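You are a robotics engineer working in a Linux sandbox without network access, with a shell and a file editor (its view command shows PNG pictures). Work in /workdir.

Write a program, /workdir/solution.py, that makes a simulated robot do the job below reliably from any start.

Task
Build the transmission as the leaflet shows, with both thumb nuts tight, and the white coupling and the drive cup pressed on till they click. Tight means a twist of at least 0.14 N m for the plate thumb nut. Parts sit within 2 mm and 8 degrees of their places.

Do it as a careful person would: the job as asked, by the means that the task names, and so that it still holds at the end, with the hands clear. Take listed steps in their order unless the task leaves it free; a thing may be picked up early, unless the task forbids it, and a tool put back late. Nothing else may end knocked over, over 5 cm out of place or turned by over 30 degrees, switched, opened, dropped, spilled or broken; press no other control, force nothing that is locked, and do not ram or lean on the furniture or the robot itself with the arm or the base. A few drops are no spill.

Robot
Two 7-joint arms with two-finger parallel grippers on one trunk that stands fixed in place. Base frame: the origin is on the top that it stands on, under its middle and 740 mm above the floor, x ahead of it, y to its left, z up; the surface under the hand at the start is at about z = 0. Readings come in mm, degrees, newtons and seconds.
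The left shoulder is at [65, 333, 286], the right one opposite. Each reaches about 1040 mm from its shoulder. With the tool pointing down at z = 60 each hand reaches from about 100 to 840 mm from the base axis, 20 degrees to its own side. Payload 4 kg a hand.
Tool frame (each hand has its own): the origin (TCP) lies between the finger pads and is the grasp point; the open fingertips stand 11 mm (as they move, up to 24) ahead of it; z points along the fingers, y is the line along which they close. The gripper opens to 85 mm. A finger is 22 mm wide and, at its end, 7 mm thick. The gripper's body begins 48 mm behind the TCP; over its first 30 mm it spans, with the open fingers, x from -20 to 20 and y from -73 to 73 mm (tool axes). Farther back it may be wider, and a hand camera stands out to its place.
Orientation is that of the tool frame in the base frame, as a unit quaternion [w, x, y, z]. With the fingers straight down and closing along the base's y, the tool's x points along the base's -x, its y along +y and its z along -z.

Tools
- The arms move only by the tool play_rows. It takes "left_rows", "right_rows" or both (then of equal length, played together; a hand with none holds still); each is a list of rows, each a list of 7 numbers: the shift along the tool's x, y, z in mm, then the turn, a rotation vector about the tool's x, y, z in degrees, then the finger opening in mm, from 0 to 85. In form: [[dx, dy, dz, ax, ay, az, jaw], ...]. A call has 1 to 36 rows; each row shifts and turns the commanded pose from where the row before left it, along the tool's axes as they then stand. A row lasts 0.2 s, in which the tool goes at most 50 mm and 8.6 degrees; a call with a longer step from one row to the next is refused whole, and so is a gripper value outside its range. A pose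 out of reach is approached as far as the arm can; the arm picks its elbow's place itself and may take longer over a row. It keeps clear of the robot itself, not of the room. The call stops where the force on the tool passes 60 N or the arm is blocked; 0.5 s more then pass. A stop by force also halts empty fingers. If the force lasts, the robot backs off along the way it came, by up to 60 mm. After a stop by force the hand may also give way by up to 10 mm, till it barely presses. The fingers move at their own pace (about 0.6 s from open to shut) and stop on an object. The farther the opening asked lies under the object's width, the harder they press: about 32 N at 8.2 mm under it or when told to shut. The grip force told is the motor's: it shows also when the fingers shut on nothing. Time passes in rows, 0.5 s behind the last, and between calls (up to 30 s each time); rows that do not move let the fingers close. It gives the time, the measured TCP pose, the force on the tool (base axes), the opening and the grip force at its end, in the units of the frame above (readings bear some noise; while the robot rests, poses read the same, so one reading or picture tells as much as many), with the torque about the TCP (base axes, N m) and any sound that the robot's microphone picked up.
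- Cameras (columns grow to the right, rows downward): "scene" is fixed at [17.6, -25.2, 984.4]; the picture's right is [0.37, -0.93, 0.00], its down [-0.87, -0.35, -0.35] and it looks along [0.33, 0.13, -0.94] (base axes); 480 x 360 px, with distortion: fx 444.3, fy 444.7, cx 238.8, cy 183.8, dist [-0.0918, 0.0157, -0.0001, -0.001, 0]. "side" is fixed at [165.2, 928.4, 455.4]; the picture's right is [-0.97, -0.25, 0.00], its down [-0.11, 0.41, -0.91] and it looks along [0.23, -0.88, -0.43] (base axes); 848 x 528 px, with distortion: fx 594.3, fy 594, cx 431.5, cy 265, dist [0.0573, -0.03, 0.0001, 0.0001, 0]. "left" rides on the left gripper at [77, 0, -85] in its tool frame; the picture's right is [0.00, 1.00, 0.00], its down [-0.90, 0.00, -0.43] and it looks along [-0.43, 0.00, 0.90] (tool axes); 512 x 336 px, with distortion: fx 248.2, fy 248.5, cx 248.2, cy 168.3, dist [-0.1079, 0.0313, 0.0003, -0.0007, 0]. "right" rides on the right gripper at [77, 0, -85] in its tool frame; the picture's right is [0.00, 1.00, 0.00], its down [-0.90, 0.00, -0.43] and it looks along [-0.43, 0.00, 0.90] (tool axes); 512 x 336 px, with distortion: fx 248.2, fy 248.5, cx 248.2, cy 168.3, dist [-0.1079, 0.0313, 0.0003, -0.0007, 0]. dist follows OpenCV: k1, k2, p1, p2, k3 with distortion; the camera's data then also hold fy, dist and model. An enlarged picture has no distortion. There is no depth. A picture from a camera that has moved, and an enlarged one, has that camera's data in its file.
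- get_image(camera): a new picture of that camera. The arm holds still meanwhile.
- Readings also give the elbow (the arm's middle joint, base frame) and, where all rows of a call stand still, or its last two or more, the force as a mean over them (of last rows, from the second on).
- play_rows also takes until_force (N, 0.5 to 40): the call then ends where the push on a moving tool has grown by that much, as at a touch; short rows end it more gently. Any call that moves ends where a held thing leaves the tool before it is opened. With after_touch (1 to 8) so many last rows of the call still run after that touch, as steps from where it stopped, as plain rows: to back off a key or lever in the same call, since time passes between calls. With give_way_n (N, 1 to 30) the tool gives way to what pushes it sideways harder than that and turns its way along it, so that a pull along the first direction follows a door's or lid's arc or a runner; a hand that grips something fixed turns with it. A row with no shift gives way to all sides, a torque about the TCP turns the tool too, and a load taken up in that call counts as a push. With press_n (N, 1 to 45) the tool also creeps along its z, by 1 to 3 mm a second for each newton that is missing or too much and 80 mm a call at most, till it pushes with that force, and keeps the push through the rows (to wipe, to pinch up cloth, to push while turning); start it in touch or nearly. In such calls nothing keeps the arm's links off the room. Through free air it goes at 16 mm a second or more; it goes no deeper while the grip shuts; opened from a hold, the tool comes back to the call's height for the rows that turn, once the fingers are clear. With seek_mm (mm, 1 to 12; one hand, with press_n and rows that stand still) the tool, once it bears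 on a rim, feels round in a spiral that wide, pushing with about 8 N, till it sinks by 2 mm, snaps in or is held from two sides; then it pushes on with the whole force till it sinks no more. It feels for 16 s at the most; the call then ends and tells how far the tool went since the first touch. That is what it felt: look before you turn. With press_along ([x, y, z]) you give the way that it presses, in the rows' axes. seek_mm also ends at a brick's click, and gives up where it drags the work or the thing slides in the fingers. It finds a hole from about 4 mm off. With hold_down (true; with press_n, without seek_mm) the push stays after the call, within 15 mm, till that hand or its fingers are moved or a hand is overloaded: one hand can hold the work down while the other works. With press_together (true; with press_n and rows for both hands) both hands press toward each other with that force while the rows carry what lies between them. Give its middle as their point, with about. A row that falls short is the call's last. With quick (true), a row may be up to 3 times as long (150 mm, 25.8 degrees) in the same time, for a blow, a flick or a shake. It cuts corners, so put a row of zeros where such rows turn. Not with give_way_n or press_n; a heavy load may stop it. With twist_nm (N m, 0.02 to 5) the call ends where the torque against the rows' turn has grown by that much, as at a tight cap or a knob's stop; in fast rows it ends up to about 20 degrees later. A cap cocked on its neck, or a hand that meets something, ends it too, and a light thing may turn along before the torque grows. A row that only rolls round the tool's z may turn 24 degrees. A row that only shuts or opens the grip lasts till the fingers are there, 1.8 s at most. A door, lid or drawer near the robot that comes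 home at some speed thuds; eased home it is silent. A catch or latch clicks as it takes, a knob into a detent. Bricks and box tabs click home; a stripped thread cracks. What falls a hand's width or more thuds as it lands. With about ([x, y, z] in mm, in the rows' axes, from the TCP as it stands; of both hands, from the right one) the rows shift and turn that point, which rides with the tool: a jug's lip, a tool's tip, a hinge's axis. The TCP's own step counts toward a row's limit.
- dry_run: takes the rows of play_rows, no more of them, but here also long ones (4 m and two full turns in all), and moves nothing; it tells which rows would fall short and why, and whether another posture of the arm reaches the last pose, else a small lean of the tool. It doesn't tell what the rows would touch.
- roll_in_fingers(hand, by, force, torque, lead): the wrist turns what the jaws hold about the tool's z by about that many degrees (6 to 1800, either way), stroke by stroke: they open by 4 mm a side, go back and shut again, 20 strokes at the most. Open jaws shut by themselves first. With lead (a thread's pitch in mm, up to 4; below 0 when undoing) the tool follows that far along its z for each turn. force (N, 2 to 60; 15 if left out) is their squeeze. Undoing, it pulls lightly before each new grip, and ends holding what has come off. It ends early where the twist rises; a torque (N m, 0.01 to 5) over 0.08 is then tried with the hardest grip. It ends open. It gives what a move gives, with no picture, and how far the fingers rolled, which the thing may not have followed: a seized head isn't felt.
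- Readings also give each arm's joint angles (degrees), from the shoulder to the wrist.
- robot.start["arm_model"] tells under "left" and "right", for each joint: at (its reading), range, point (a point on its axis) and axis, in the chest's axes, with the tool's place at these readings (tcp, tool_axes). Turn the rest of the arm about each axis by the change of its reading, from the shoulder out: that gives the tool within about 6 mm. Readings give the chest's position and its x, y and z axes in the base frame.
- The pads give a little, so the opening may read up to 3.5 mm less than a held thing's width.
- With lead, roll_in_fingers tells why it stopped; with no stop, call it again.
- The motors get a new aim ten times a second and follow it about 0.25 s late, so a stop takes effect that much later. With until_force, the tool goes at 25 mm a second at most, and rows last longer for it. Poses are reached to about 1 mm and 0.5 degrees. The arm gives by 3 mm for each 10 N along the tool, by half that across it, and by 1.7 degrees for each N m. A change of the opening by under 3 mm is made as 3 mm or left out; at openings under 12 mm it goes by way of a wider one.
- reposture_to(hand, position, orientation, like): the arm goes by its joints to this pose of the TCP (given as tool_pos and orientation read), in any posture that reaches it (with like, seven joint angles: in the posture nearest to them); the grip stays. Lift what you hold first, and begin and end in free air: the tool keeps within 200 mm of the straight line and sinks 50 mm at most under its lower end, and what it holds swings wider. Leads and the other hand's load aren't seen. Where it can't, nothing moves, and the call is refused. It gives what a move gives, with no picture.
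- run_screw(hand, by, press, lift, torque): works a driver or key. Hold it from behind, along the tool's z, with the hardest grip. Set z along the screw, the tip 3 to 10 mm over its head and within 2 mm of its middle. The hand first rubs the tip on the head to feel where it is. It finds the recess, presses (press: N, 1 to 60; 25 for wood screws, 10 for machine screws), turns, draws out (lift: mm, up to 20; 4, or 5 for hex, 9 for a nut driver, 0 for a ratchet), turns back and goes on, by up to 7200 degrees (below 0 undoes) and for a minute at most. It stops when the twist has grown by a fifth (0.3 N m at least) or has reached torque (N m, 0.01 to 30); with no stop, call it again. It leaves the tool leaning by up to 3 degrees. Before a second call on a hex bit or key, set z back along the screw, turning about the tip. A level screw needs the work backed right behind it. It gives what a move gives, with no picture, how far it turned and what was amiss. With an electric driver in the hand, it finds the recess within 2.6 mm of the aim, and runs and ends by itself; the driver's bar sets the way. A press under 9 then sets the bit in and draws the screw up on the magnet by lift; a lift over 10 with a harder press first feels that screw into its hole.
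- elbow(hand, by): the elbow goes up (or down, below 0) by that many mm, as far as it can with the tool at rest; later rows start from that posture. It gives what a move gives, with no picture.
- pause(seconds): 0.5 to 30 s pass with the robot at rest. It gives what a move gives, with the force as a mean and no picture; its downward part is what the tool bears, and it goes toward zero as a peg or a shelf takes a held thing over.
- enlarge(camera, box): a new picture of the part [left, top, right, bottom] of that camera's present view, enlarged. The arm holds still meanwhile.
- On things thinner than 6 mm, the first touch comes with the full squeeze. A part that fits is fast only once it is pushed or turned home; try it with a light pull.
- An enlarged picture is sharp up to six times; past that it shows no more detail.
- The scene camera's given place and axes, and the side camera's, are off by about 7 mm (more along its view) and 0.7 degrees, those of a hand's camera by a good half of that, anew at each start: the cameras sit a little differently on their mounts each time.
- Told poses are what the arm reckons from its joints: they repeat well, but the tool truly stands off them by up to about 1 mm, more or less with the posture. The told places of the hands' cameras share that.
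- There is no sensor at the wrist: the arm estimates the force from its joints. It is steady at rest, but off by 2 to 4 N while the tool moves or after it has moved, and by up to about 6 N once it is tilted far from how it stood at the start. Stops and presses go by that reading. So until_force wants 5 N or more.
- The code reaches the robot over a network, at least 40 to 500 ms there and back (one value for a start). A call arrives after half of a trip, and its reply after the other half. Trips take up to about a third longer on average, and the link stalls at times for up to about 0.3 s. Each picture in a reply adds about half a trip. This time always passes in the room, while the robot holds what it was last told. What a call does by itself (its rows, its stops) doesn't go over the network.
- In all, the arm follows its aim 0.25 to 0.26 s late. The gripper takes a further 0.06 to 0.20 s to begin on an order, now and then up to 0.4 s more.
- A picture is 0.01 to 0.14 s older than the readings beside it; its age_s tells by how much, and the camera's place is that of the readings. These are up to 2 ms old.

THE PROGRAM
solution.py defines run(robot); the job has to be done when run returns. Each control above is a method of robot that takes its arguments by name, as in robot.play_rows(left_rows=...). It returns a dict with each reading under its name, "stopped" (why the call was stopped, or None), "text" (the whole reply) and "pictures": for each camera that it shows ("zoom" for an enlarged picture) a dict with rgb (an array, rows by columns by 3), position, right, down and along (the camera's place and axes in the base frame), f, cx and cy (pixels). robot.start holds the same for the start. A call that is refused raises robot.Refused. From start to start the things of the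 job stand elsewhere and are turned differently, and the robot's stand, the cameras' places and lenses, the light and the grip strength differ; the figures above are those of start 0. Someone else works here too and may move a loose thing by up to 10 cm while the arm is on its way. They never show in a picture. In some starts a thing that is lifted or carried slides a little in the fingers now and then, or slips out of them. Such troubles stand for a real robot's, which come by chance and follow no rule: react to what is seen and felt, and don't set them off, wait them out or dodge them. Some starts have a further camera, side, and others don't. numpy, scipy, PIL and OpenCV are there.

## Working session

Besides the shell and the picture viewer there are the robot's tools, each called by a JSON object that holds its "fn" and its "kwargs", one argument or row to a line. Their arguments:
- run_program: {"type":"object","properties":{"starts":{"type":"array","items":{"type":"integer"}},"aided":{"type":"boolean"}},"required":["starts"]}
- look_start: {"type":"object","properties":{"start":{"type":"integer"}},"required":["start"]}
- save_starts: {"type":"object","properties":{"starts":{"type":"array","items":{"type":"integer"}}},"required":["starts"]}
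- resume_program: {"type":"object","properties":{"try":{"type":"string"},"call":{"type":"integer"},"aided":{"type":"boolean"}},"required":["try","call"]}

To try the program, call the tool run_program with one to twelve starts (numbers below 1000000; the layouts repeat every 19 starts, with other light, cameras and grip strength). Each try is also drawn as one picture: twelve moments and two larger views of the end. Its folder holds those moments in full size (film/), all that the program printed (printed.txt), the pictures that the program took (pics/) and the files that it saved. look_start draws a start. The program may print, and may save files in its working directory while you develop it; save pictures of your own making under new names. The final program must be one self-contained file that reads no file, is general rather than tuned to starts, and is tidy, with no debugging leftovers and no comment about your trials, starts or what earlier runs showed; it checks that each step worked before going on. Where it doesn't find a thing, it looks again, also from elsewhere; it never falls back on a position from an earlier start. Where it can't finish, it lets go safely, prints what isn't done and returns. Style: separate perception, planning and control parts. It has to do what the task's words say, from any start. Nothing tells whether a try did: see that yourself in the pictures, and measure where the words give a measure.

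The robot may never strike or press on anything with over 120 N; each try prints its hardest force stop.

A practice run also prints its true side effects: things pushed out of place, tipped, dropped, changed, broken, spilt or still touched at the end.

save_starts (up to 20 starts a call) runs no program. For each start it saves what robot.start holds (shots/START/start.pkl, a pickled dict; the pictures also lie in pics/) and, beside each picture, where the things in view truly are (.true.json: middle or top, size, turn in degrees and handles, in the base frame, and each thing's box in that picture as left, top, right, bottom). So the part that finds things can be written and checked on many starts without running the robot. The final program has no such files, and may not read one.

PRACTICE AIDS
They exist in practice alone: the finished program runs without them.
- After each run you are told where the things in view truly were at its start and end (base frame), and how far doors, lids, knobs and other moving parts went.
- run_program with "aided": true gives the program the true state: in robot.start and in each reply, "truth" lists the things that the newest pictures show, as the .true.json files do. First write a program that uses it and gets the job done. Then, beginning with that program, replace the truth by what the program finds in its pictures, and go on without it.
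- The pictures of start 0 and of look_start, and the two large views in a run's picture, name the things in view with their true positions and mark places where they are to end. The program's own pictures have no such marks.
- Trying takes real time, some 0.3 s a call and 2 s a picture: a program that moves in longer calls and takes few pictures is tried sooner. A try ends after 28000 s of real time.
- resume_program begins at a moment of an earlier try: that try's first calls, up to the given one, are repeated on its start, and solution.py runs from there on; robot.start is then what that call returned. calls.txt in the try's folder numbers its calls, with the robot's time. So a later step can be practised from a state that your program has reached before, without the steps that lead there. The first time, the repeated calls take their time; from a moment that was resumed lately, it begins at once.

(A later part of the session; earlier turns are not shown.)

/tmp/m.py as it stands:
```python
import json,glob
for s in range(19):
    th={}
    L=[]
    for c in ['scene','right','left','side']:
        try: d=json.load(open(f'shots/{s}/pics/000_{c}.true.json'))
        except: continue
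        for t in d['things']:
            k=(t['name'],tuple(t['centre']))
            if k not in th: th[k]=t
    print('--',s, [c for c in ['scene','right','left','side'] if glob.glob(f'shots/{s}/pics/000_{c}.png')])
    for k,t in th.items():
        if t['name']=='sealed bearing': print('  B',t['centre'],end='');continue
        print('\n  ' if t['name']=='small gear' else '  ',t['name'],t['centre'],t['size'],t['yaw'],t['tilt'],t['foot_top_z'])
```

View /tmp/scenes.png

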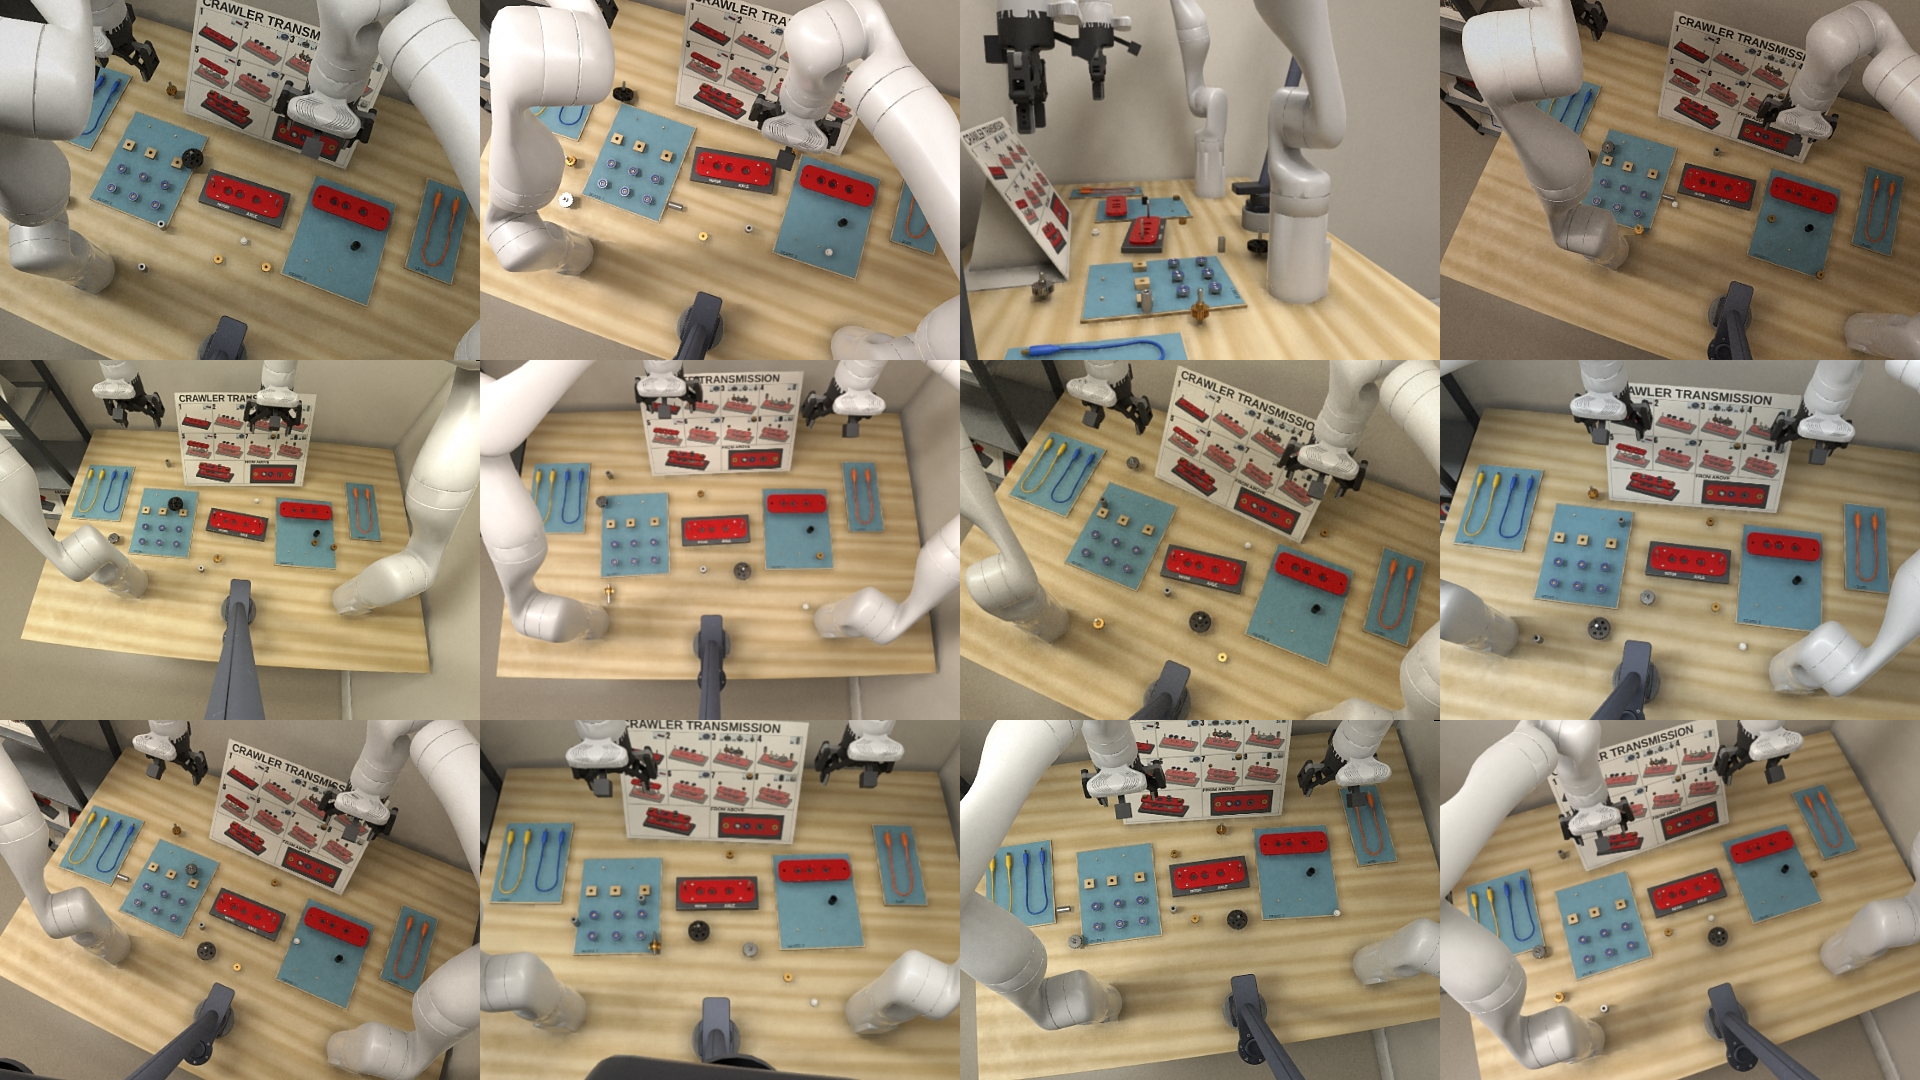

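```bash
cd /workdir; python3 /tmp/m.py | tail -n +121 | sed 's/\[[0-9.]*, [0-9.]*, [0-9.]*\] \(-\?[0-9.]* [0-9]* \[\)/\1/; s/\.0//g'; python3 - <<'E'
import pickle
for s in range(19):
    d=pickle.load(open(f'/workdir/shots/{s}/start.pkl','rb'))
    p=d['pictures']
    print(s,d['left_tool_pos'],d['right_tool_pos'],d['chest position'],d['left_orientation'],d['right_orientation'], d['arm_model']['left']['point'][0],d['arm_model']['right']['point'][0], p['scene']['position'],p['scene']['rgb'].shape,p['left']['rgb'].shape,p['left']['f'],p['right']['f'])
E
```

```text
-- 10 ['scene', 'right', 'left', 'side']
   transmission base [338, 34, 35] -90 0 [0, 69]
  B [296, 325, 18]  B [296, 269, 18]  B [296, 213, 18]  B [244, 325, 18]  B [244, 269, 18]  B [244, 213, 18]
   small gear [455, -14, 28] 92 0 [0, 56]
   idler gear [214, 381, 24] -100 0 [0, 48]
   large gear [215, -17, 28] 4 0 [0, 56]
   pillar sleeve [262, 135, 16] 23 0 [0, 31]
   pillar sleeve [302, 408, 8] -180 90 [-3, 19]
   upper plate [394, -194, 19] -94 0 [15, 23]
   plate thumb nut [410, 114, 7] 60 0 [0, 13]
   plate thumb nut [233, 85, 7] 10 0 [0, 13]
   motor coupling [198, -268, 15] -166 0 [7, 22]
-- 11 ['scene', 'right', 'left', 'side']
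   transmission base [338, -16, 35] -90 0 [0, 69]
  B [296, 275, 18]  B [296, 219, 18]  B [296, 163, 18]  B [244, 275, 18]  B [244, 219, 18]  B [244, 163, 18]
   small gear [173, 364, 28] 122 0 [0, 56]
   idler gear [298, 387, 24] 141 0 [0, 48]
   large gear [198, -51, 28] -75 0 [0, 56]
   pillar sleeve [114, 265, 16] -169 0 [0, 31]
   pillar sleeve [547, 274, 16] 32 0 [0, 31]
   upper plate [398, -251, 19] -90 0 [15, 23]
   plate thumb nut [282, -357, 11] 67 34 [-2, 23]
   plate thumb nut [251, 63, 7] -55 0 [0, 13]
   motor coupling [252, -53, 8] -179 0 [0, 15]
-- 12 ['scene', 'right', 'left', 'side']
   transmission base [293, -49, 35] -90 0 [0, 69]
  B [246, 225, 18]  B [246, 169, 18]  B [246, 113, 18]  B [194, 225, 18]  B [194, 169, 18]  B [194, 113, 18]
   small gear [489, 270, 28] -70 0 [0, 56]
   idler gear [46, 227, 24] -66 0 [0, 48]
   large gear [465, 203, 28] 179 0 [0, 56]
   pillar sleeve [147, -19, 16] -98 0 [0, 31]
   pillar sleeve [160, 129, 23] 79 0 [7, 38]
   upper plate [337, -289, 19] -86 0 [15, 23]
   plate thumb nut [184, -273, 14] 18 0 [7, 20]
   plate thumb nut [122, -143, 7] 27 0 [0, 13]
   motor coupling [464, -321, 8] 89 0 [0, 15]
-- 13 ['scene', 'right', 'left', 'side']
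   transmission base [323, 90, 35] -104 0 [0, 69]
  B [296, 375, 18]  B [296, 319, 18]  B [296, 263, 18]  B [244, 375, 18]  B [244, 319, 18]  B [244, 263, 18]
   small gear [193, 179, 28] 175 0 [0, 56]
   idler gear [226, 477, 24] 172 0 [0, 48]
   large gear [539, 353, 28] -6 0 [0, 56]
   pillar sleeve [183, 279, 8] 93 90 [-3, 18]
   pillar sleeve [420, 20, 16] -46 0 [0, 31]
   upper plate [400, -150, 19] -90 0 [15, 23]
   plate thumb nut [164, -271, 7] 43 0 [0, 13]
   plate thumb nut [120, -236, 7] 4 0 [0, 13]
   motor coupling [250, -184, 15] -121 0 [7, 22]
-- 14 ['scene', 'right', 'left', 'side']
   transmission base [365, -114, 35] -83 0 [0, 69]
  B [296, 175, 18]  B [296, 119, 18]  B [296, 63, 18]  B [244, 175, 18]  B [244, 119, 18]  B [244, 63, 18]
   small gear [331, 24, 35] -109 0 [7, 63]
   idler gear [250, 260, 24] 82 0 [0, 48]
   large gear [91, 141, 28] -53 0 [0, 56]
   pillar sleeve [511, 236, 16] -91 0 [0, 31]
   pillar sleeve [397, 207, 23] -84 0 [7, 38]
   upper plate [398, -351, 19] -90 0 [15, 23]
   plate thumb nut [194, -89, 7] -64 0 [0, 13]
   plate thumb nut [201, -185, 7] 85 0 [0, 13]
   motor coupling [204, -418, 15] 23 0 [7, 22]
-- 15 ['scene', 'right', 'left', 'side']
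   transmission base [328, -12, 35] -102 0 [0, 69]
  B [296, 275, 18]  B [296, 219, 18]  B [296, 163, 18]  B [244, 275, 18]  B [244, 219, 18]  B [244, 163, 18]
   small gear [419, 346, 28] 162 0 [0, 56]
   idler gear [507, 295, 24] 178 0 [0, 48]
   large gear [160, 240, 28] 55 0 [0, 56]
   pillar sleeve [360, 138, 23] 114 0 [7, 38]
   pillar sleeve [241, 122, 23] 69 0 [7, 38]
   upper plate [398, -251, 19] -90 0 [15, 23]
   plate thumb nut [276, -163, 14] 78 0 [7, 20]
   plate thumb nut [289, -219, 14] 16 0 [7, 20]
   motor coupling [245, -302, 15] -143 0 [7, 22]
-- 16 ['scene', 'right', 'left', 'side']
   transmission base [322, -64, 35] -103 0 [0, 69]
  B [296, 225, 18]  B [296, 169, 18]  B [296, 113, 18]  B [244, 225, 18]  B [244, 169, 18]  B [244, 113, 18]
   small gear [224, 71, 35] -58 0 [7, 63]
   idler gear [437, 203, 31] -11 0 [7, 55]
   large gear [527, 214, 28] -71 0 [0, 56]
   pillar sleeve [67, 79, 16] 42 0 [0, 31]
   pillar sleeve [176, -170, 16] 162 0 [0, 31]
   upper plate [398, -301, 19] -90 0 [15, 23]
   plate thumb nut [251, -354, 14] -114 0 [7, 20]
   plate thumb nut [221, -283, 14] 103 0 [7, 20]
   motor coupling [349, -206, 15] 174 0 [7, 22]
-- 17 ['scene', 'right', 'left', 'side']
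   transmission base [334, -8, 35] -80 0 [0, 69]
  B [296, 275, 18]  B [296, 219, 18]  B [296, 163, 18]  B [244, 275, 18]  B [244, 219, 18]  B [244, 163, 18]
   small gear [524, 353, 28] 135 0 [0, 56]
   idler gear [438, 143, 31] 87 0 [7, 55]
   large gear [314, 349, 28] 93 0 [0, 56]
   pillar sleeve [189, -47, 16] 56 0 [0, 31]
   pillar sleeve [444, -107, 16] -149 0 [0, 31]
   upper plate [398, -251, 19] -90 0 [15, 23]
   plate thumb nut [242, -53, 7] 24 0 [0, 13]
   plate thumb nut [34, -161, 7] -23 0 [0, 13]
   motor coupling [231, -314, 15] -57 0 [7, 22]
-- 18 ['scene', 'right', 'left', 'side']
   transmission base [299, 33, 35] -89 0 [0, 69]
  B [246, 325, 18]  B [246, 269, 18]  B [246, 213, 18]  B [194, 325, 18]  B [194, 269, 18]  B [194, 213, 18]
   small gear [339, 384, 28] -23 0 [0, 56]
   idler gear [163, 142, 24] -175 0 [0, 48]
   large gear [177, 72, 28] -61 0 [0, 56]
   pillar sleeve [344, 260, 23] -8 0 [7, 38]
   pillar sleeve [442, 298, 16] 17 0 [0, 31]
   upper plate [348, -201, 19] -90 0 [15, 23]
   plate thumb nut [224, -316, 7] -154 0 [0, 13]
   plate thumb nut [177, -168, 14] -72 0 [7, 20]
   motor coupling [174, -285, 15] 179 0 [7, 22]
0 [411.2, 355.6, 273.2] [375.5, -24.6, 342.4] [0.0, -0.1, 285.7] [0.001, 0.0, 1.0, 0.0] [0.0, 0.0, 1.0, 0.0] [60.0, 330.0, -128.3] [60.0, -330.0, -128.3] [ 17.6 -25.2 984.4] (360, 480, 3) (336, 512, 3) 248.2 248.2
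1 [489.0, 390.2, 281.9] [373.3, -47.2, 301.2] [-0.0, 0.1, 285.9] [0.001, 0.0, 1.0, 0.001] [0.0, 0.0, 1.0, 0.0] [60.0, 330.0, -128.3] [60.0, -330.0, -128.3] [  91.6  -13.1 1029.1] (360, 480, 3) (336, 512, 3) 248.2 248.2
2 [456.9, 294.8, 282.5] [374.1, -38.0, 316.4] [0.0, 0.0, 285.7] [0.001, -0.001, 1.0, 0.0] [0.0, 0.0, 1.0, 0.0] [60.0, 330.0, -128.3] [60.0, -330.0, -128.3] [334.6 921.3 324. ] (360, 480, 3) (336, 512, 3) 248.2 248.2
3 [436.8, 495.1, 338.2] [375.9, 15.0, 289.8] [-0.2, 0.0, 285.7] [0.0, 0.0, 1.0, 0.0] [0.0, 0.0, 1.0, 0.0] [60.0, 330.0, -128.3] [60.0, -330.0, -128.3] [ -17.2  132.1 1033.9] (360, 480, 3) (336, 512, 3) 248.2 248.2
4 [448.3, 306.8, 260.2] [457.7, -48.4, 254.7] [-0.1, 0.1, 285.6] [0.0, 0.0, 1.0, 0.001] [0.001, 0.0, 1.0, 0.001] [60.0, 330.0, -128.3] [60.0, -330.0, -128.3] [-101.3    5.4  792.3] (360, 480, 3) (336, 512, 3) 248.2 248.2
5 [535.9, 90.3, 287.6] [474.1, -266.6, 324.4] [-0.0, 0.0, 285.8] [0.0, -0.001, 1.0, 0.0] [0.001, 0.001, 1.0, 0.0] [60.0, 330.0, -128.3] [60.0, -330.0, -128.3] [  27.   -12.7 1027.6] (360, 480, 3) (336, 512, 3) 248.2 248.2
6 [458.6, 292.1, 274.2] [443.1, -124.2, 313.2] [-0.2, 0.1, 285.9] [0.0, 0.0, 1.0, 0.0] [0.001, 0.0, 1.0, 0.001] [60.0, 330.0, -128.3] [60.0, -330.0, -128.3] [ -34.9  -87.7 1004.6] (360, 480, 3) (336, 512, 3) 248.2 248.2
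7 [450.9, 90.3, 267.2] [463.6, -283.8, 257.4] [-0.2, -0.0, 285.7] [0.0, 0.0, 1.0, 0.0] [0.0, 0.001, 1.0, 0.0] [60.0, 330.0, -128.3] [60.0, -330.0, -128.3] [ -62.2  -94.4 1013.6] (360, 480, 3) (336, 512, 3) 248.2 248.2
8 [459.5, 288.8, 273.1] [443.9, -120.7, 331.0] [-0.0, -0.0, 285.8] [0.0, 0.001, 1.0, 0.0] [0.0, 0.0, 1.0, 0.0] [60.0, 330.0, -128.3] [60.0, -330.0, -128.3] [ -34.9  -83.7 1023.5] (360, 480, 3) (336, 512, 3) 248.2 248.2
9 [422.1, 181.1, 309.7] [476.9, -260.1, 268.8] [-0.2, -0.0, 285.7] [0.002, -0.002, 1.0, 0.001] [0.0, -0.001, 1.0, 0.0] [60.0, 330.0, -128.3] [60.0, -330.0, -128.3] [-85.8  13.2 975.9] (360, 480, 3) (336, 512, 3) 248.2 248.2
10 [421.9, 183.7, 307.3] [406.0, -216.0, 275.9] [-0.2, 0.0, 285.8] [0.001, -0.001, 1.0, -0.002] [0.001, 0.0, 1.0, 0.0] [60.0, 330.0, -128.3] [60.0, -330.0, -128.3] [  14.8  103.9 1031.9] (360, 480, 3) (336, 512, 3) 248.2 248.2
11 [435.9, 145.8, 247.3] [426.0, -171.9, 333.8] [-0.1, -0.1, 286.0] [0.001, 0.0, 1.0, -0.001] [0.0, 0.0, 1.0, 0.0] [60.0, 330.0, -128.3] [60.0, -330.0, -128.3] [  -8.1  112.3 1005.7] (360, 480, 3) (336, 512, 3) 248.2 248.2
12 [367.7, 80.0, 345.2] [494.4, -226.0, 291.8] [-0.0, -0.0, 285.7] [0.0, 0.0, 1.0, 0.0] [0.001, 0.0, 1.0, 0.0] [60.0, 330.0, -128.3] [60.0, -330.0, -128.3] [-75.5 370.5 865.5] (360, 480, 3) (336, 512, 3) 248.2 248.2
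13 [376.4, 264.3, 326.1] [368.5, -73.8, 346.5] [-0.0, -0.0, 285.6] [-0.001, -0.001, 1.0, 0.0] [0.0, 0.001, 1.0, 0.001] [60.0, 330.0, -128.3] [60.0, -330.0, -128.3] [-44.9  28.1 996.5] (360, 480, 3) (336, 512, 3) 248.2 248.2
14 [543.5, 12.3, 312.6] [440.0, -490.5, 273.7] [0.1, -0.0, 285.6] [0.0, 0.0, 1.0, 0.0] [0.0, -0.002, 1.0, 0.0] [60.0, 330.0, -128.3] [60.0, -330.0, -128.3] [-207.  -523.2  920.9] (360, 480, 3) (336, 512, 3) 248.2 248.2
15 [411.7, 204.1, 350.6] [484.2, -247.2, 247.5] [0.0, 0.0, 285.6] [0.0, -0.001, 1.0, 0.001] [0.0, -0.001, 1.0, 0.0] [60.0, 330.0, -128.3] [60.0, -330.0, -128.3] [ -49.3 -189.2 1004.4] (360, 480, 3) (336, 512, 3) 248.2 248.2
16 [439.7, 133.2, 303.2] [469.2, -274.2, 311.5] [-0.0, -0.1, 285.7] [0.0, -0.001, 1.0, 0.0] [0.0, 0.0, 1.0, 0.0] [60.0, 330.0, -128.3] [60.0, -330.0, -128.3] [ 79.9 -63.5 994.9] (360, 480, 3) (336, 512, 3) 248.2 248.2
17 [426.9, 172.1, 333.8] [499.3, -215.0, 301.8] [0.1, -0.0, 285.8] [-0.001, -0.001, 1.0, 0.0] [0.001, 0.0, 1.0, 0.001] [60.0, 330.0, -128.3] [60.0, -330.0, -128.3] [  11.6  -76.5 1018.9] (360, 480, 3) (336, 512, 3) 248.2 248.2
18 [410.5, 207.4, 315.4] [416.1, -195.8, 332.0] [-0.1, 0.2, 285.8] [-0.001, -0.001, 1.0, 0.001] [0.001, 0.0, 1.0, 0.0] [60.0, 330.0, -128.3] [60.0, -330.0, -128.3] [-94.4 -53.4 982.3] (360, 480, 3) (336, 512, 3) 248.2 248.2
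```

{"fn": "look_start", "kwargs": {
  "start": 1
}}

```text
t: 0.0
left_tool_pos: [489.0, 390.2, 281.9]
left_orientation: [0.001, 0.0, 1.0, 0.001]
left_ft_force: [0.0, 0.0, 0.0]
left_ft_torque: [0.0, 0.0, 0.0]
left_grip_width: 85.2
left_grasp_force: 0.1
left_joint angles: [37.4, 30.5, 72.6, 90.6, -29.4, 80.6, -142.3]
left_elbow: [240.1, 205.1, 644.9]
right_tool_pos: [373.3, -47.2, 301.2]
right_orientation: [0.0, 0.0, 1.0, 0.0]
right_ft_force: [0.0, 0.0, 0.0]
right_ft_torque: [0.0, 0.0, 0.0]
right_grip_width: 85.2
right_grasp_force: 0.1
right_joint angles: [34.8, 16.7, -9.6, 88.1, 2.9, 75.5, 135.3]
right_elbow: [161.9, -266.0, 688.9]
chest position: [-0.0, 0.1, 285.9]
chest axes: [[1.0, 0.0004, 0.0], [-0.0004, 1.0, 0.0], [0.0, 0.0, 1.0]]
pictures: runs/002_start1/pics/000_scene.png, runs/002_start1/pics/000_right.png, runs/002_start1/pics/000_left.png, runs/002_start1/pics/000_side.png
```

```bash
cd /workdir; ls -R runs; python3 - <<'E'
from PIL import Image
W=Image.new('RGB',(480*4,360*2))
for s in range(12,19):
    W.paste(Image.open(f'/workdir/shots/{s}/pics/000_scene.png').convert('RGB'),(480*(s%4),360*((s-12)//4)))
W.save('/tmp/scenes.png')
E
```

```text
runs:
002_start1

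runs/002_start1:
pics

runs/002_start1/pics:
000_left.json
000_left.png
000_right.json
000_right.png
000_scene.json
000_scene.png
000_side.json
000_side.png
```

View /workdir/runs/002_start1/pics/000_side.png

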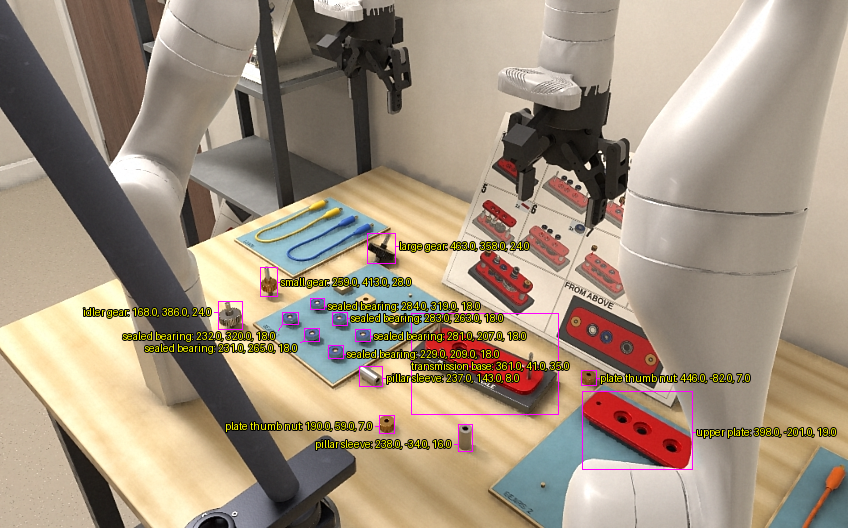

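```bash
mkdir -p /workdir/dev; cd /workdir; cat > dev/lib0.py <<'E'
import math, pickle, time
import numpy as np, cv2
from scipy.spatial.transform import Rotation as Rot

DOWN = np.array([[-1., 0, 0], [0, 1, 0], [0, 0, -1]])
def rz(d): return Rot.from_euler('z', d, degrees=True).as_matrix()
def ry(d): return Rot.from_euler('y', d, degrees=True).as_matrix()
def rx(d): return Rot.from_euler('x', d, degrees=True).as_matrix()
def qmat(q): return Rot.from_quat([q[1], q[2], q[3], q[0]]).as_matrix()
def matq(R):
    x, y, z, w = Rot.from_matrix(R).as_quat(); return [w, x, y, z]
CAM = np.array([77., 0, -85]); CAMR = np.array([[0, 1, 0], [-0.902, 0, -0.4315], [-0.4315, 0, 0.902]]).T

class Bot:
    def __init__(s, robot):
        s.r = robot; s.last = robot.start; s.jaw = {h: min(85, robot.start[h + '_grip_width']) for h in ('left', 'right')}
        s.truth = robot.start.get('truth')
    def upd(s, rep):
        if 'left_tool_pos' in rep: s.last = rep
        if rep.get('truth'): s.truth = rep['truth']
        return rep
    def pose(s, h): return np.array(s.last[h + '_tool_pos'], float), qmat(s.last[h + '_orientation'])
    def rows(s, h, p1, R1, jaw, step=40, ang=8):
        p0, R0 = s.pose(h)
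        rv = Rot.from_matrix(R0.T @ R1).as_rotvec()
        n = max(1, int(math.ceil(max(np.linalg.norm(p1 - p0) / step, np.degrees(np.linalg.norm(rv)) / ang))))
        out = []; R = R0
        for i in range(n):
            out.append([*(R.T @ (p1 - p0) / n), *np.degrees(rv / n), jaw]); R = R @ Rot.from_rotvec(rv / n).as_matrix()
        return [[float(v) for v in r] for r in out]
    def play(s, h, rows, **k):
        for i in range(0, len(rows), 36):
            rep = s.upd(s.r.play_rows(**{h + '_rows': rows[i:i + 36]}, **k))
            if rep['stopped']: print('STOP', rep['stopped']); break
        return rep
    def move(s, h, p=None, R=None, jaw=None, step=40, **k):
        p0, R0 = s.pose(h)
        p = p0 if p is None else np.array(p, float); R = R0 if R is None else R
        if jaw is not None: s.jaw[h] = jaw
        return s.play(h, s.rows(h, p, R, s.jaw[h], step), **k)
    def grip(s, h, jaw):
        s.jaw[h] = jaw; return s.play(h, [[0, 0, 0, 0, 0, 0, jaw]])
    def img(s, c): return s.upd(s.r.get_image(camera=c))['pictures'][c]
    def zoom(s, c, box): return s.upd(s.r.enlarge(camera=c, box=[int(b) for b in box]))['pictures']['zoom']
def proj(pic, P):
    d = np.array(P, float) - pic['position']
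    x, y, z = d @ pic['right'], d @ pic['down'], d @ pic['along']
    x, y = x / z, y / z
    if 'dist' in pic:
        k1, k2, p1, p2, k3 = pic['dist']; r2 = x * x + y * y; f = 1 + k1 * r2 + k2 * r2 * r2
        x, y = x * f + 2 * p1 * x * y + p2 * (r2 + 2 * x * x), y * f + p1 * (r2 + 2 * y * y) + 2 * p2 * x * y
    return np.stack([pic['cx'] + pic['f'] * x, pic['cy'] + pic.get('fy', pic['f']) * y], -1)
E
cat dev/lib0.py - > solution.py <<'E'
def run(robot):
    b = Bot(robot)
    rep = b.move('right', [380, 50, 300], ry(-30) @ DOWN)
    print(rep['text']); print(rep.keys(), rep['pictures'].keys())
    p = b.img('right')
    for box in ([120,0,260,92],[250,0,390,92],[120,80,260,172],[250,80,390,172],[120,160,260,252],[250,160,390,252]):
        z = b.zoom('right', box)
        print({k:(v if k!='rgb' else v.shape) for k,v in z.items()})
    print(b.last['text'])
E
```

```text
(no output)
```

{"fn": "run_program", "kwargs": {
  "starts": [0],
  "aided": true
}}

```text
start 0: the program ran to its end; ended at 3 s after 8 calls; force stops 0; side effects: none; picture: runs/003_start0/film.png
truly, at the start (base frame, mm): transmission base middle [336.0, 82.0, 35.0], turned -87.0 degrees; sealed bearing middle [296.0, 375.0, 18.0], turned -90.0 degrees; sealed bearing middle [296.0, 319.0, 18.0], turned -90.0 degrees; sealed bearing middle [296.0, 263.0, 18.0], turned -90.0 degrees; sealed bearing middle [244.0, 375.0, 18.0], turned -90.0 degrees; sealed bearing middle [244.0, 319.0, 18.0], turned -90.0 degrees; sealed bearing middle [244.0, 263.0, 18.0], turned -90.0 degrees; small gear middle [530.0, 352.0, 28.0], turned -75.0 degrees; idler gear middle [178.0, 469.0, 24.0], turned 87.0 degrees; large gear middle [376.0, 227.0, 35.0], turned -164.0 degrees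; pillar sleeve middle [205.0, 227.0, 23.0], turned 164.0 degrees; pillar sleeve middle [105.0, 228.0, 16.0], turned 18.0 degrees; upper plate middle [398.0, -151.0, 19.0], turned -90.0 degrees; plate thumb nut middle [205.0, -18.0, 7.0], turned 27.0 degrees; plate thumb nut middle [184.0, 85.0, 7.0], turned -22.0 degrees; motor coupling middle [242.0, 47.0, 8.0], turned 118.0 degrees
truly, at the end (base frame, mm): transmission base middle [336.0, 82.0, 35.0], turned -87.0 degrees; sealed bearing middle [296.0, 375.0, 18.0], turned -90.0 degrees; sealed bearing middle [296.0, 319.0, 18.0], turned -90.0 degrees; sealed bearing middle [296.0, 263.0, 18.0], turned -90.0 degrees; sealed bearing middle [244.0, 375.0, 18.0], turned -90.0 degrees; sealed bearing middle [244.0, 319.0, 18.0], turned -90.0 degrees; sealed bearing middle [244.0, 263.0, 18.0], turned -90.0 degrees; small gear middle [530.0, 352.0, 28.0], turned -75.0 degrees; idler gear middle [178.0, 469.0, 24.0], turned 87.0 degrees; large gear middle [376.0, 227.0, 35.0], turned -164.0 degrees; pillar sleeve middle [205.0, 227.0, 23.0], turned 164.0 degrees; pillar sleeve middle [105.0, 228.0, 16.0], turned 18.0 degrees; upper plate middle [398.0, -151.0, 19.0], turned -90.0 degrees; plate thumb nut middle [205.0, -18.0, 7.0], turned 27.0 degrees; plate thumb nut middle [184.0, 85.0, 7.0], turned -22.0 degrees; motor coupling middle [242.0, 47.0, 8.0], turned 118.0 degrees
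ue', 'right_grip_width', 'right_grasp_force', 'right_joint angles', 'right_elbow', "right joints allow a turn about the tool's z of", 'chest position', 'chest axes', 'truth', 'pictures']) dict_keys([])
{'position': array([272.1,  49.4, 334.5]), 'right': array([-1.4e-03,  1.0e+00, -6.0e-04]), 'down': array([0.5648, 0.0013, 0.8253]), 'along': array([ 8.253e-01,  8.000e-04, -5.648e-01]), 'f': 798.6, 'cx': 456.9, 'cy': 580.5, 'age_s': 0.023, 'rgb': (333, 512, 3)}
{'position': array([272.2,  49.3, 334.6]), 'right': array([-1.3e-03,  1.0e+00, -3.0e-04]), 'down': array([0.5649, 0.001 , 0.8252]), 'along': array([ 0.8252,  0.0009, -0.5649]), 'f': 789.4, 'cx': 9.3, 'cy': 577.6, 'age_s': 0.043, 'rgb': (333, 512, 3)}
{'position': array([272.2,  49.3, 334.6]), 'right': array([-1.3e-03,  1.0e+00, -1.0e-04]), 'down': array([5.649e-01, 8.000e-04, 8.252e-01]), 'along': array([ 0.8252,  0.0011, -0.5649]), 'f': 863.1, 'cx': 467.2, 'cy': 319.6, 'age_s': 0.029, 'rgb': (333, 512, 3)}
{'position': array([272.2,  49.3, 334.6]), 'right': array([-1.4e-03,  1.0e+00, -1.0e-04]), 'down': array([5.649e-01, 8.000e-04, 8.252e-01]), 'along': array([ 0.8252,  0.0011, -0.5649]), 'f': 857.3, 'cx': -4.5, 'cy': 319.7, 'age_s': 0.025, 'rgb': (333, 512, 3)}
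{'position': array([272.2,  49.3, 334.6]), 'right': array([-1.3e-03,  1.0e+00, -1.0e-04]), 'down': array([0.5649, 0.0009, 0.8252]), 'along': array([ 0.8252,  0.001 , -0.5649]), 'f': 865.6, 'cx': 467.3, 'cy': 29.7, 'age_s': 0.021, 'rgb': (333, 512, 3)}
{'position': array([272.2,  49.3, 334.6]), 'right': array([-1.4e-03,  1.0e+00, -2.0e-04]), 'down': array([0.565 , 0.0009, 0.8252]), 'along': array([ 0.8252,  0.001 , -0.565 ]), 'f': 858.2, 'cx': -4.3, 'cy': 29.8, 'age_s': 0.031, 'rgb': (333, 512, 3)}
t: 1.4
left_tool_pos: [411.2, 355.7, 273.1]
left_orientation: [0.0, 0.0, 1.0, 0.0]
left_ft_force: [0.0, 0.1, -0.1]
left_ft_torque: [-0.01, -0.01, -0.01]
left_grip_width: 85.1
left_grasp_force: 0.0
left_joint angles: [57.7, 20.3, 82.4, 105.6, -21.1, 72.7, -149.2]
left_elbow: [150.0, 207.8, 678.0]
right_tool_pos: [380.2, 49.7, 299.8]
right_orientation: [0.259, 0.0, 0.966, -0.001]
right_ft_force: [0.4, 0.6, -1.7]
right_ft_torque: [-0.06, -0.06, -0.1]
right_grip_width: 85.1
right_grasp_force: 0.0
right_joint angles: [67.7, 17.1, 1.8, 95.3, 31.7, 58.8, 99.3]
right_elbow: [112.0, -217.1, 688.2]
right joints allow a turn about the tool's z of: [330.0, -80.0]
chest position: [0.0, -0.1, 285.7]
chest axes: [[1.0, 0.0, 0.0], [0.0, 1.0, 0.0], [0.0, 0.0, 1.0]]
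```

```bash
cd /workdir; ls -R runs/003_start0; cat runs/003_start0/calls.txt; cat runs/003_start0/printed.txt | head -30
```

```text
runs/003_start0:
calls.txt
film
film.png
pics
printed.txt
solution.py

runs/003_start0/film:
00_0s.png
01_0s.png
02_0s.png
03_0s.png
04_0s.png
05_0s.png
06_3s.png
07_3s.png
08_3s.png
09_3s.png
10_3s.png
11_3s.png

runs/003_start0/pics:
000_left.json
000_left.png
000_right.json
000_right.png
000_scene.json
000_scene.png
000_side.json
000_side.png
002_right.json
002_right.png
003_zoom.json
003_zoom.png
004_zoom.json
004_zoom.png
005_zoom.json
005_zoom.png
006_zoom.json
006_zoom.png
007_zoom.json
007_zoom.png
008_zoom.json
008_zoom.png
1 1.4 s play_rows
2 1.6 s get_image
3 1.8 s enlarge
4 2.0 s enlarge
5 2.2 s enlarge
6 2.4 s enlarge
7 2.7 s enlarge
8 2.9 s enlarge
t: 1.4
left_tool_pos: [411.2, 355.7, 273.1]
left_orientation: [0.0, 0.0, 1.0, 0.0]
left_ft_force: [0.0, 0.1, -0.1]
left_ft_torque: [-0.01, -0.01, -0.01]
left_grip_width: 85.1
left_grasp_force: 0.0
left_joint angles: [57.7, 20.3, 82.4, 105.6, -21.1, 72.7, -149.2]
left_elbow: [150.0, 207.8, 678.0]
right_tool_pos: [380.2, 49.7, 299.8]
right_orientation: [0.259, 0.0, 0.966, -0.001]
right_ft_force: [0.4, 0.6, -1.7]
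right_ft_torque: [-0.06, -0.06, -0.1]
right_grip_width: 85.1
right_grasp_force: 0.0
right_joint angles: [67.7, 17.1, 1.8, 95.3, 31.7, 58.8, 99.3]
right_elbow: [112.0, -217.1, 688.2]
right joints allow a turn about the tool's z of: [330.0, -80.0]
chest position: [0.0, -0.1, 285.7]
chest axes: [[1.0, 0.0, 0.0], [0.0, 1.0, 0.0], [0.0, 0.0, 1.0]]
dict_keys(['stopped', 'text', 't', 'left_tool_pos', 'left_orientation', 'left_ft_force', 'left_ft_torque', 'left_grip_width', 'left_grasp_force', 'left_joint angles', 'left_elbow', 'right_tool_pos', 'right_orientation', 'right_ft_force', 'right_ft_torque', 'right_grip_width', 'right_grasp_force', 'right_joint angles', 'right_elbow', "right joints allow a turn about the tool's z of", 'chest position', 'chest axes', 'truth', 'pictures']) dict_keys([])
{'position': array([272.1,  49.4, 334.5]), 'right': array([-1.4e-03,  1.0e+00, -6.0e-04]), 'down': array([0.5648, 0.0013, 0.8253]), 'along': array([ 8.253e-01,  8.000e-04, -5.648e-01]), 'f': 798.6, 'cx': 456.9, 'cy': 580.5, 'age_s': 0.023, 'rgb': (333, 512, 3)}
{'position': array([272.2,  49.3, 334.6]), 'right': array([-1.3e-03,  1.0e+00, -3.0e-04]), 'down': array([0.5649, 0.001 , 0.8252]), 'along': array([ 0.8252,  0.0009, -0.5649]), 'f': 789.4, 'cx': 9.3, 'cy': 577.6, 'age_s': 0.043, 'rgb': (333, 512, 3)}
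{'position': array([272.2,  49.3, 334.6]), 'right': array([-1.3e-03,  1.0e+00, -1.0e-04]), 'down': array([5.649e-01, 8.000e-04, 8.252e-01]), 'along': array([ 0.8252,  0.0011, -0.5649]), 'f': 863.1, 'cx': 467.2, 'cy': 319.6, 'age_s': 0.029, 'rgb': (333, 512, 3)}
{'position': array([272.2,  49.3, 334.6]), 'right': array([-1.4e-03,  1.0e+00, -1.0e-04]), 'down': array([5.649e-01, 8.000e-04, 8.252e-01]), 'along': array([ 0.8252,  0.0011, -0.5649]), 'f': 857.3, 'cx': -4.5, 'cy': 319.7, 'age_s': 0.025, 'rgb': (333, 512, 3)}
{'position': array([272.2,  49.3, 334.6]), 'right': array([-1.3e-03,  1.0e+00, -1.0e-04]), 'down': array([0.5649, 0.0009, 0.8252]), 'along': array([ 0.8252,  0.001 , -0.5649]), 'f': 865.6, 'cx': 467.3, 'cy': 29.7, 'age_s': 0.021, 'rgb': (333, 512, 3)}
{'position': array([272.2,  49.3, 334.6]), 'right': array([-1.4e-03,  1.0e+00, -2.0e-04]), 'down': array([0.565 , 0.0009, 0.8252]), 'along': array([ 0.8252,  0.001 , -0.565 ]), 'f': 858.2, 'cx': -4.3, 'cy': 29.8, 'age_s': 0.031, 'rgb': (333, 512, 3)}
t: 1.4
left_tool_pos: [411.2, 355.7, 273.1]
left_orientation: [0.0, 0.0, 1.0, 0.0]
```

View /workdir/runs/003_start0/film.png

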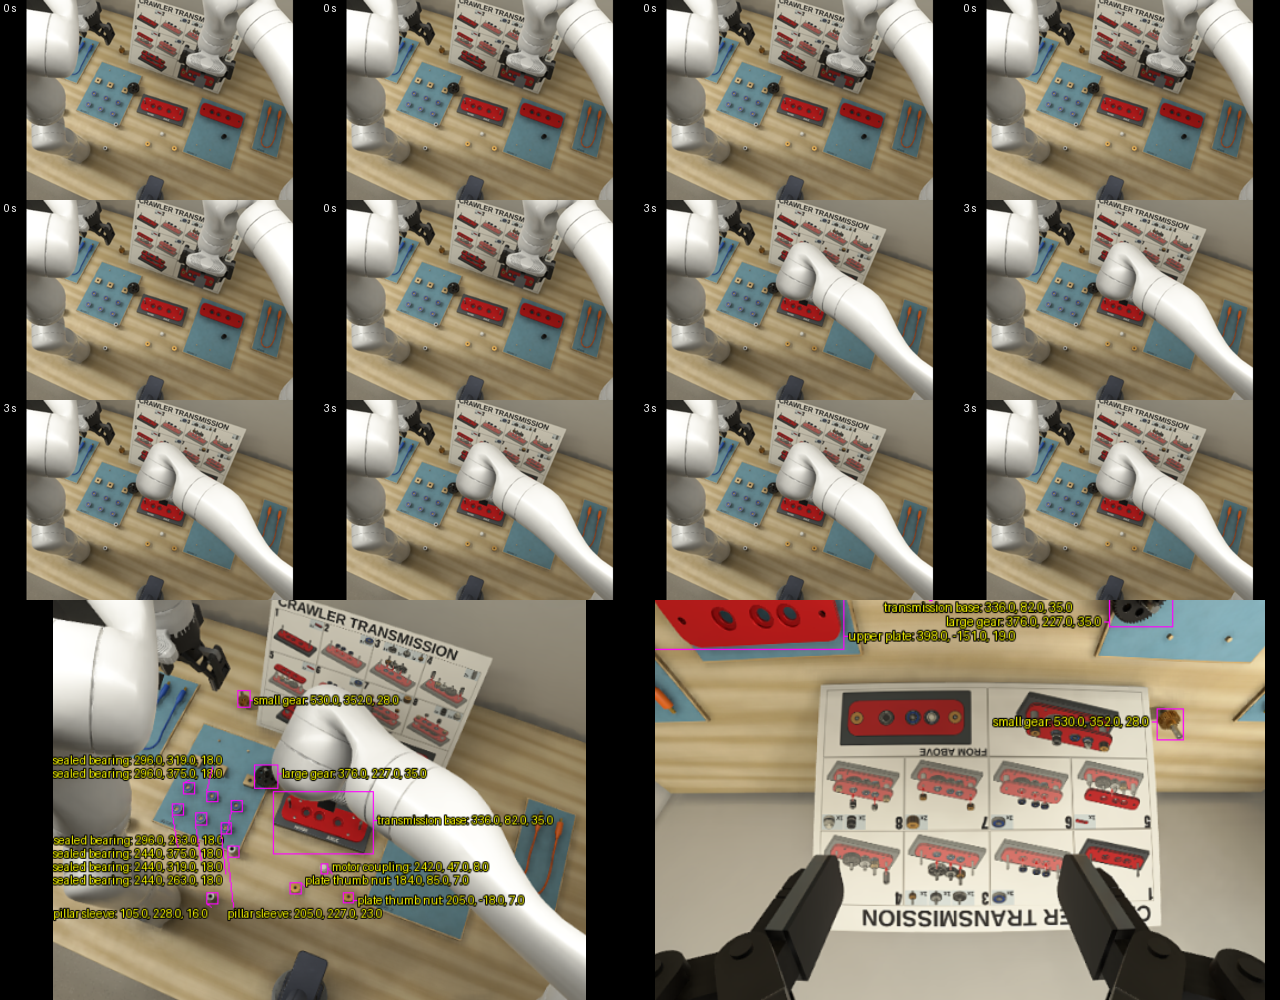

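```bash
cd /workdir; cat dev/lib0.py - > solution.py <<'E'
def run(robot):
    b = Bot(robot)
    rep = b.move('right', [390, 60, 330], ry(-42) @ DOWN)
    p = b.img('right')
    pics=[]
    for y in (10,65,120,175):
        for x in (110,185,260,335):
            pics.append(b.zoom('right', [x,y,x+90,y+60]))
    pickle.dump(pics,open('leaf.pkl','wb'))
E
```

```text
(no output)
```

{"fn": "run_program", "kwargs": {
  "starts": [0],
  "aided": true
}}

```text
start 0: the program ran to its end; ended at 6 s after 18 calls; force stops 0; side effects: none; picture: runs/004_start0/film.png
truly, at the start (base frame, mm): transmission base middle [336.0, 82.0, 35.0], turned -87.0 degrees; sealed bearing middle [296.0, 375.0, 18.0], turned -90.0 degrees; sealed bearing middle [296.0, 319.0, 18.0], turned -90.0 degrees; sealed bearing middle [296.0, 263.0, 18.0], turned -90.0 degrees; sealed bearing middle [244.0, 375.0, 18.0], turned -90.0 degrees; sealed bearing middle [244.0, 319.0, 18.0], turned -90.0 degrees; sealed bearing middle [244.0, 263.0, 18.0], turned -90.0 degrees; small gear middle [530.0, 352.0, 28.0], turned -75.0 degrees; idler gear middle [178.0, 469.0, 24.0], turned 87.0 degrees; large gear middle [376.0, 227.0, 35.0], turned -164.0 degrees; pillar sleeve middle [205.0, 227.0, 23.0], turned 164.0 degrees; pillar sleeve middle [105.0, 228.0, 16.0], turned 18.0 degrees; upper plate middle [398.0, -151.0, 19.0], turned -90.0 degrees; plate thumb nut middle [205.0, -18.0, 7.0], turned 27.0 degrees; plate thumb nut middle [184.0, 85.0, 7.0], turned -22.0 degrees; motor coupling middle [242.0, 47.0, 8.0], turned 118.0 degrees
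truly, at the end (base frame, mm): transmission base middle [336.0, 82.0, 35.0], turned -87.0 degrees; sealed bearing middle [296.0, 375.0, 18.0], turned -90.0 degrees; sealed bearing middle [296.0, 319.0, 18.0], turned -90.0 degrees; sealed bearing middle [296.0, 263.0, 18.0], turned -90.0 degrees; sealed bearing middle [244.0, 375.0, 18.0], turned -90.0 degrees; sealed bearing middle [244.0, 319.0, 18.0], turned -90.0 degrees; sealed bearing middle [244.0, 263.0, 18.0], turned -90.0 degrees; small gear middle [530.0, 352.0, 28.0], turned -75.0 degrees; idler gear middle [178.0, 469.0, 24.0], turned 87.0 degrees; large gear middle [376.0, 227.0, 35.0], turned -164.0 degrees; pillar sleeve middle [205.0, 227.0, 23.0], turned 164.0 degrees; pillar sleeve middle [105.0, 228.0, 16.0], turned 18.0 degrees; upper plate middle [398.0, -151.0, 19.0], turned -90.0 degrees; plate thumb nut middle [205.0, -18.0, 7.0], turned 27.0 degrees; plate thumb nut middle [184.0, 85.0, 7.0], turned -22.0 degrees; motor coupling middle [242.0, 47.0, 8.0], turned 118.0 degrees
```

```bash
cd /workdir; python3 - <<'E'
import pickle,numpy as np,cv2
pics=pickle.load(open('runs/004_start0/leaf.pkl','rb'))
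F=1400; W,H=2000,1500; cx,cy=950,1050
acc=np.zeros((H,W,3),np.float32); wt=np.zeros((H,W),np.float32)
for p in pics:
    s=F/p['f']; M=np.array([[s,0,cx-s*p['cx']],[0,s,cy-s*p['cy']]])
    im=cv2.warpAffine(p['rgb'],M,(W,H),flags=cv2.INTER_CUBIC); m=np.ones(p['rgb'].shape[:2],np.float32);m[:3]=m[-3:]=0;m[:,:3]=m[:,-3:]=0
    m=cv2.warpAffine(m,M,(W,H)); acc+=im*m[...,None]; wt+=m
o=(acc/np.maximum(wt,1e-3)[...,None]).astype(np.uint8)[::-1,::-1,::-1]
cv2.imwrite('/tmp/leaf.png',o)
E
```

```text
(no output)
```

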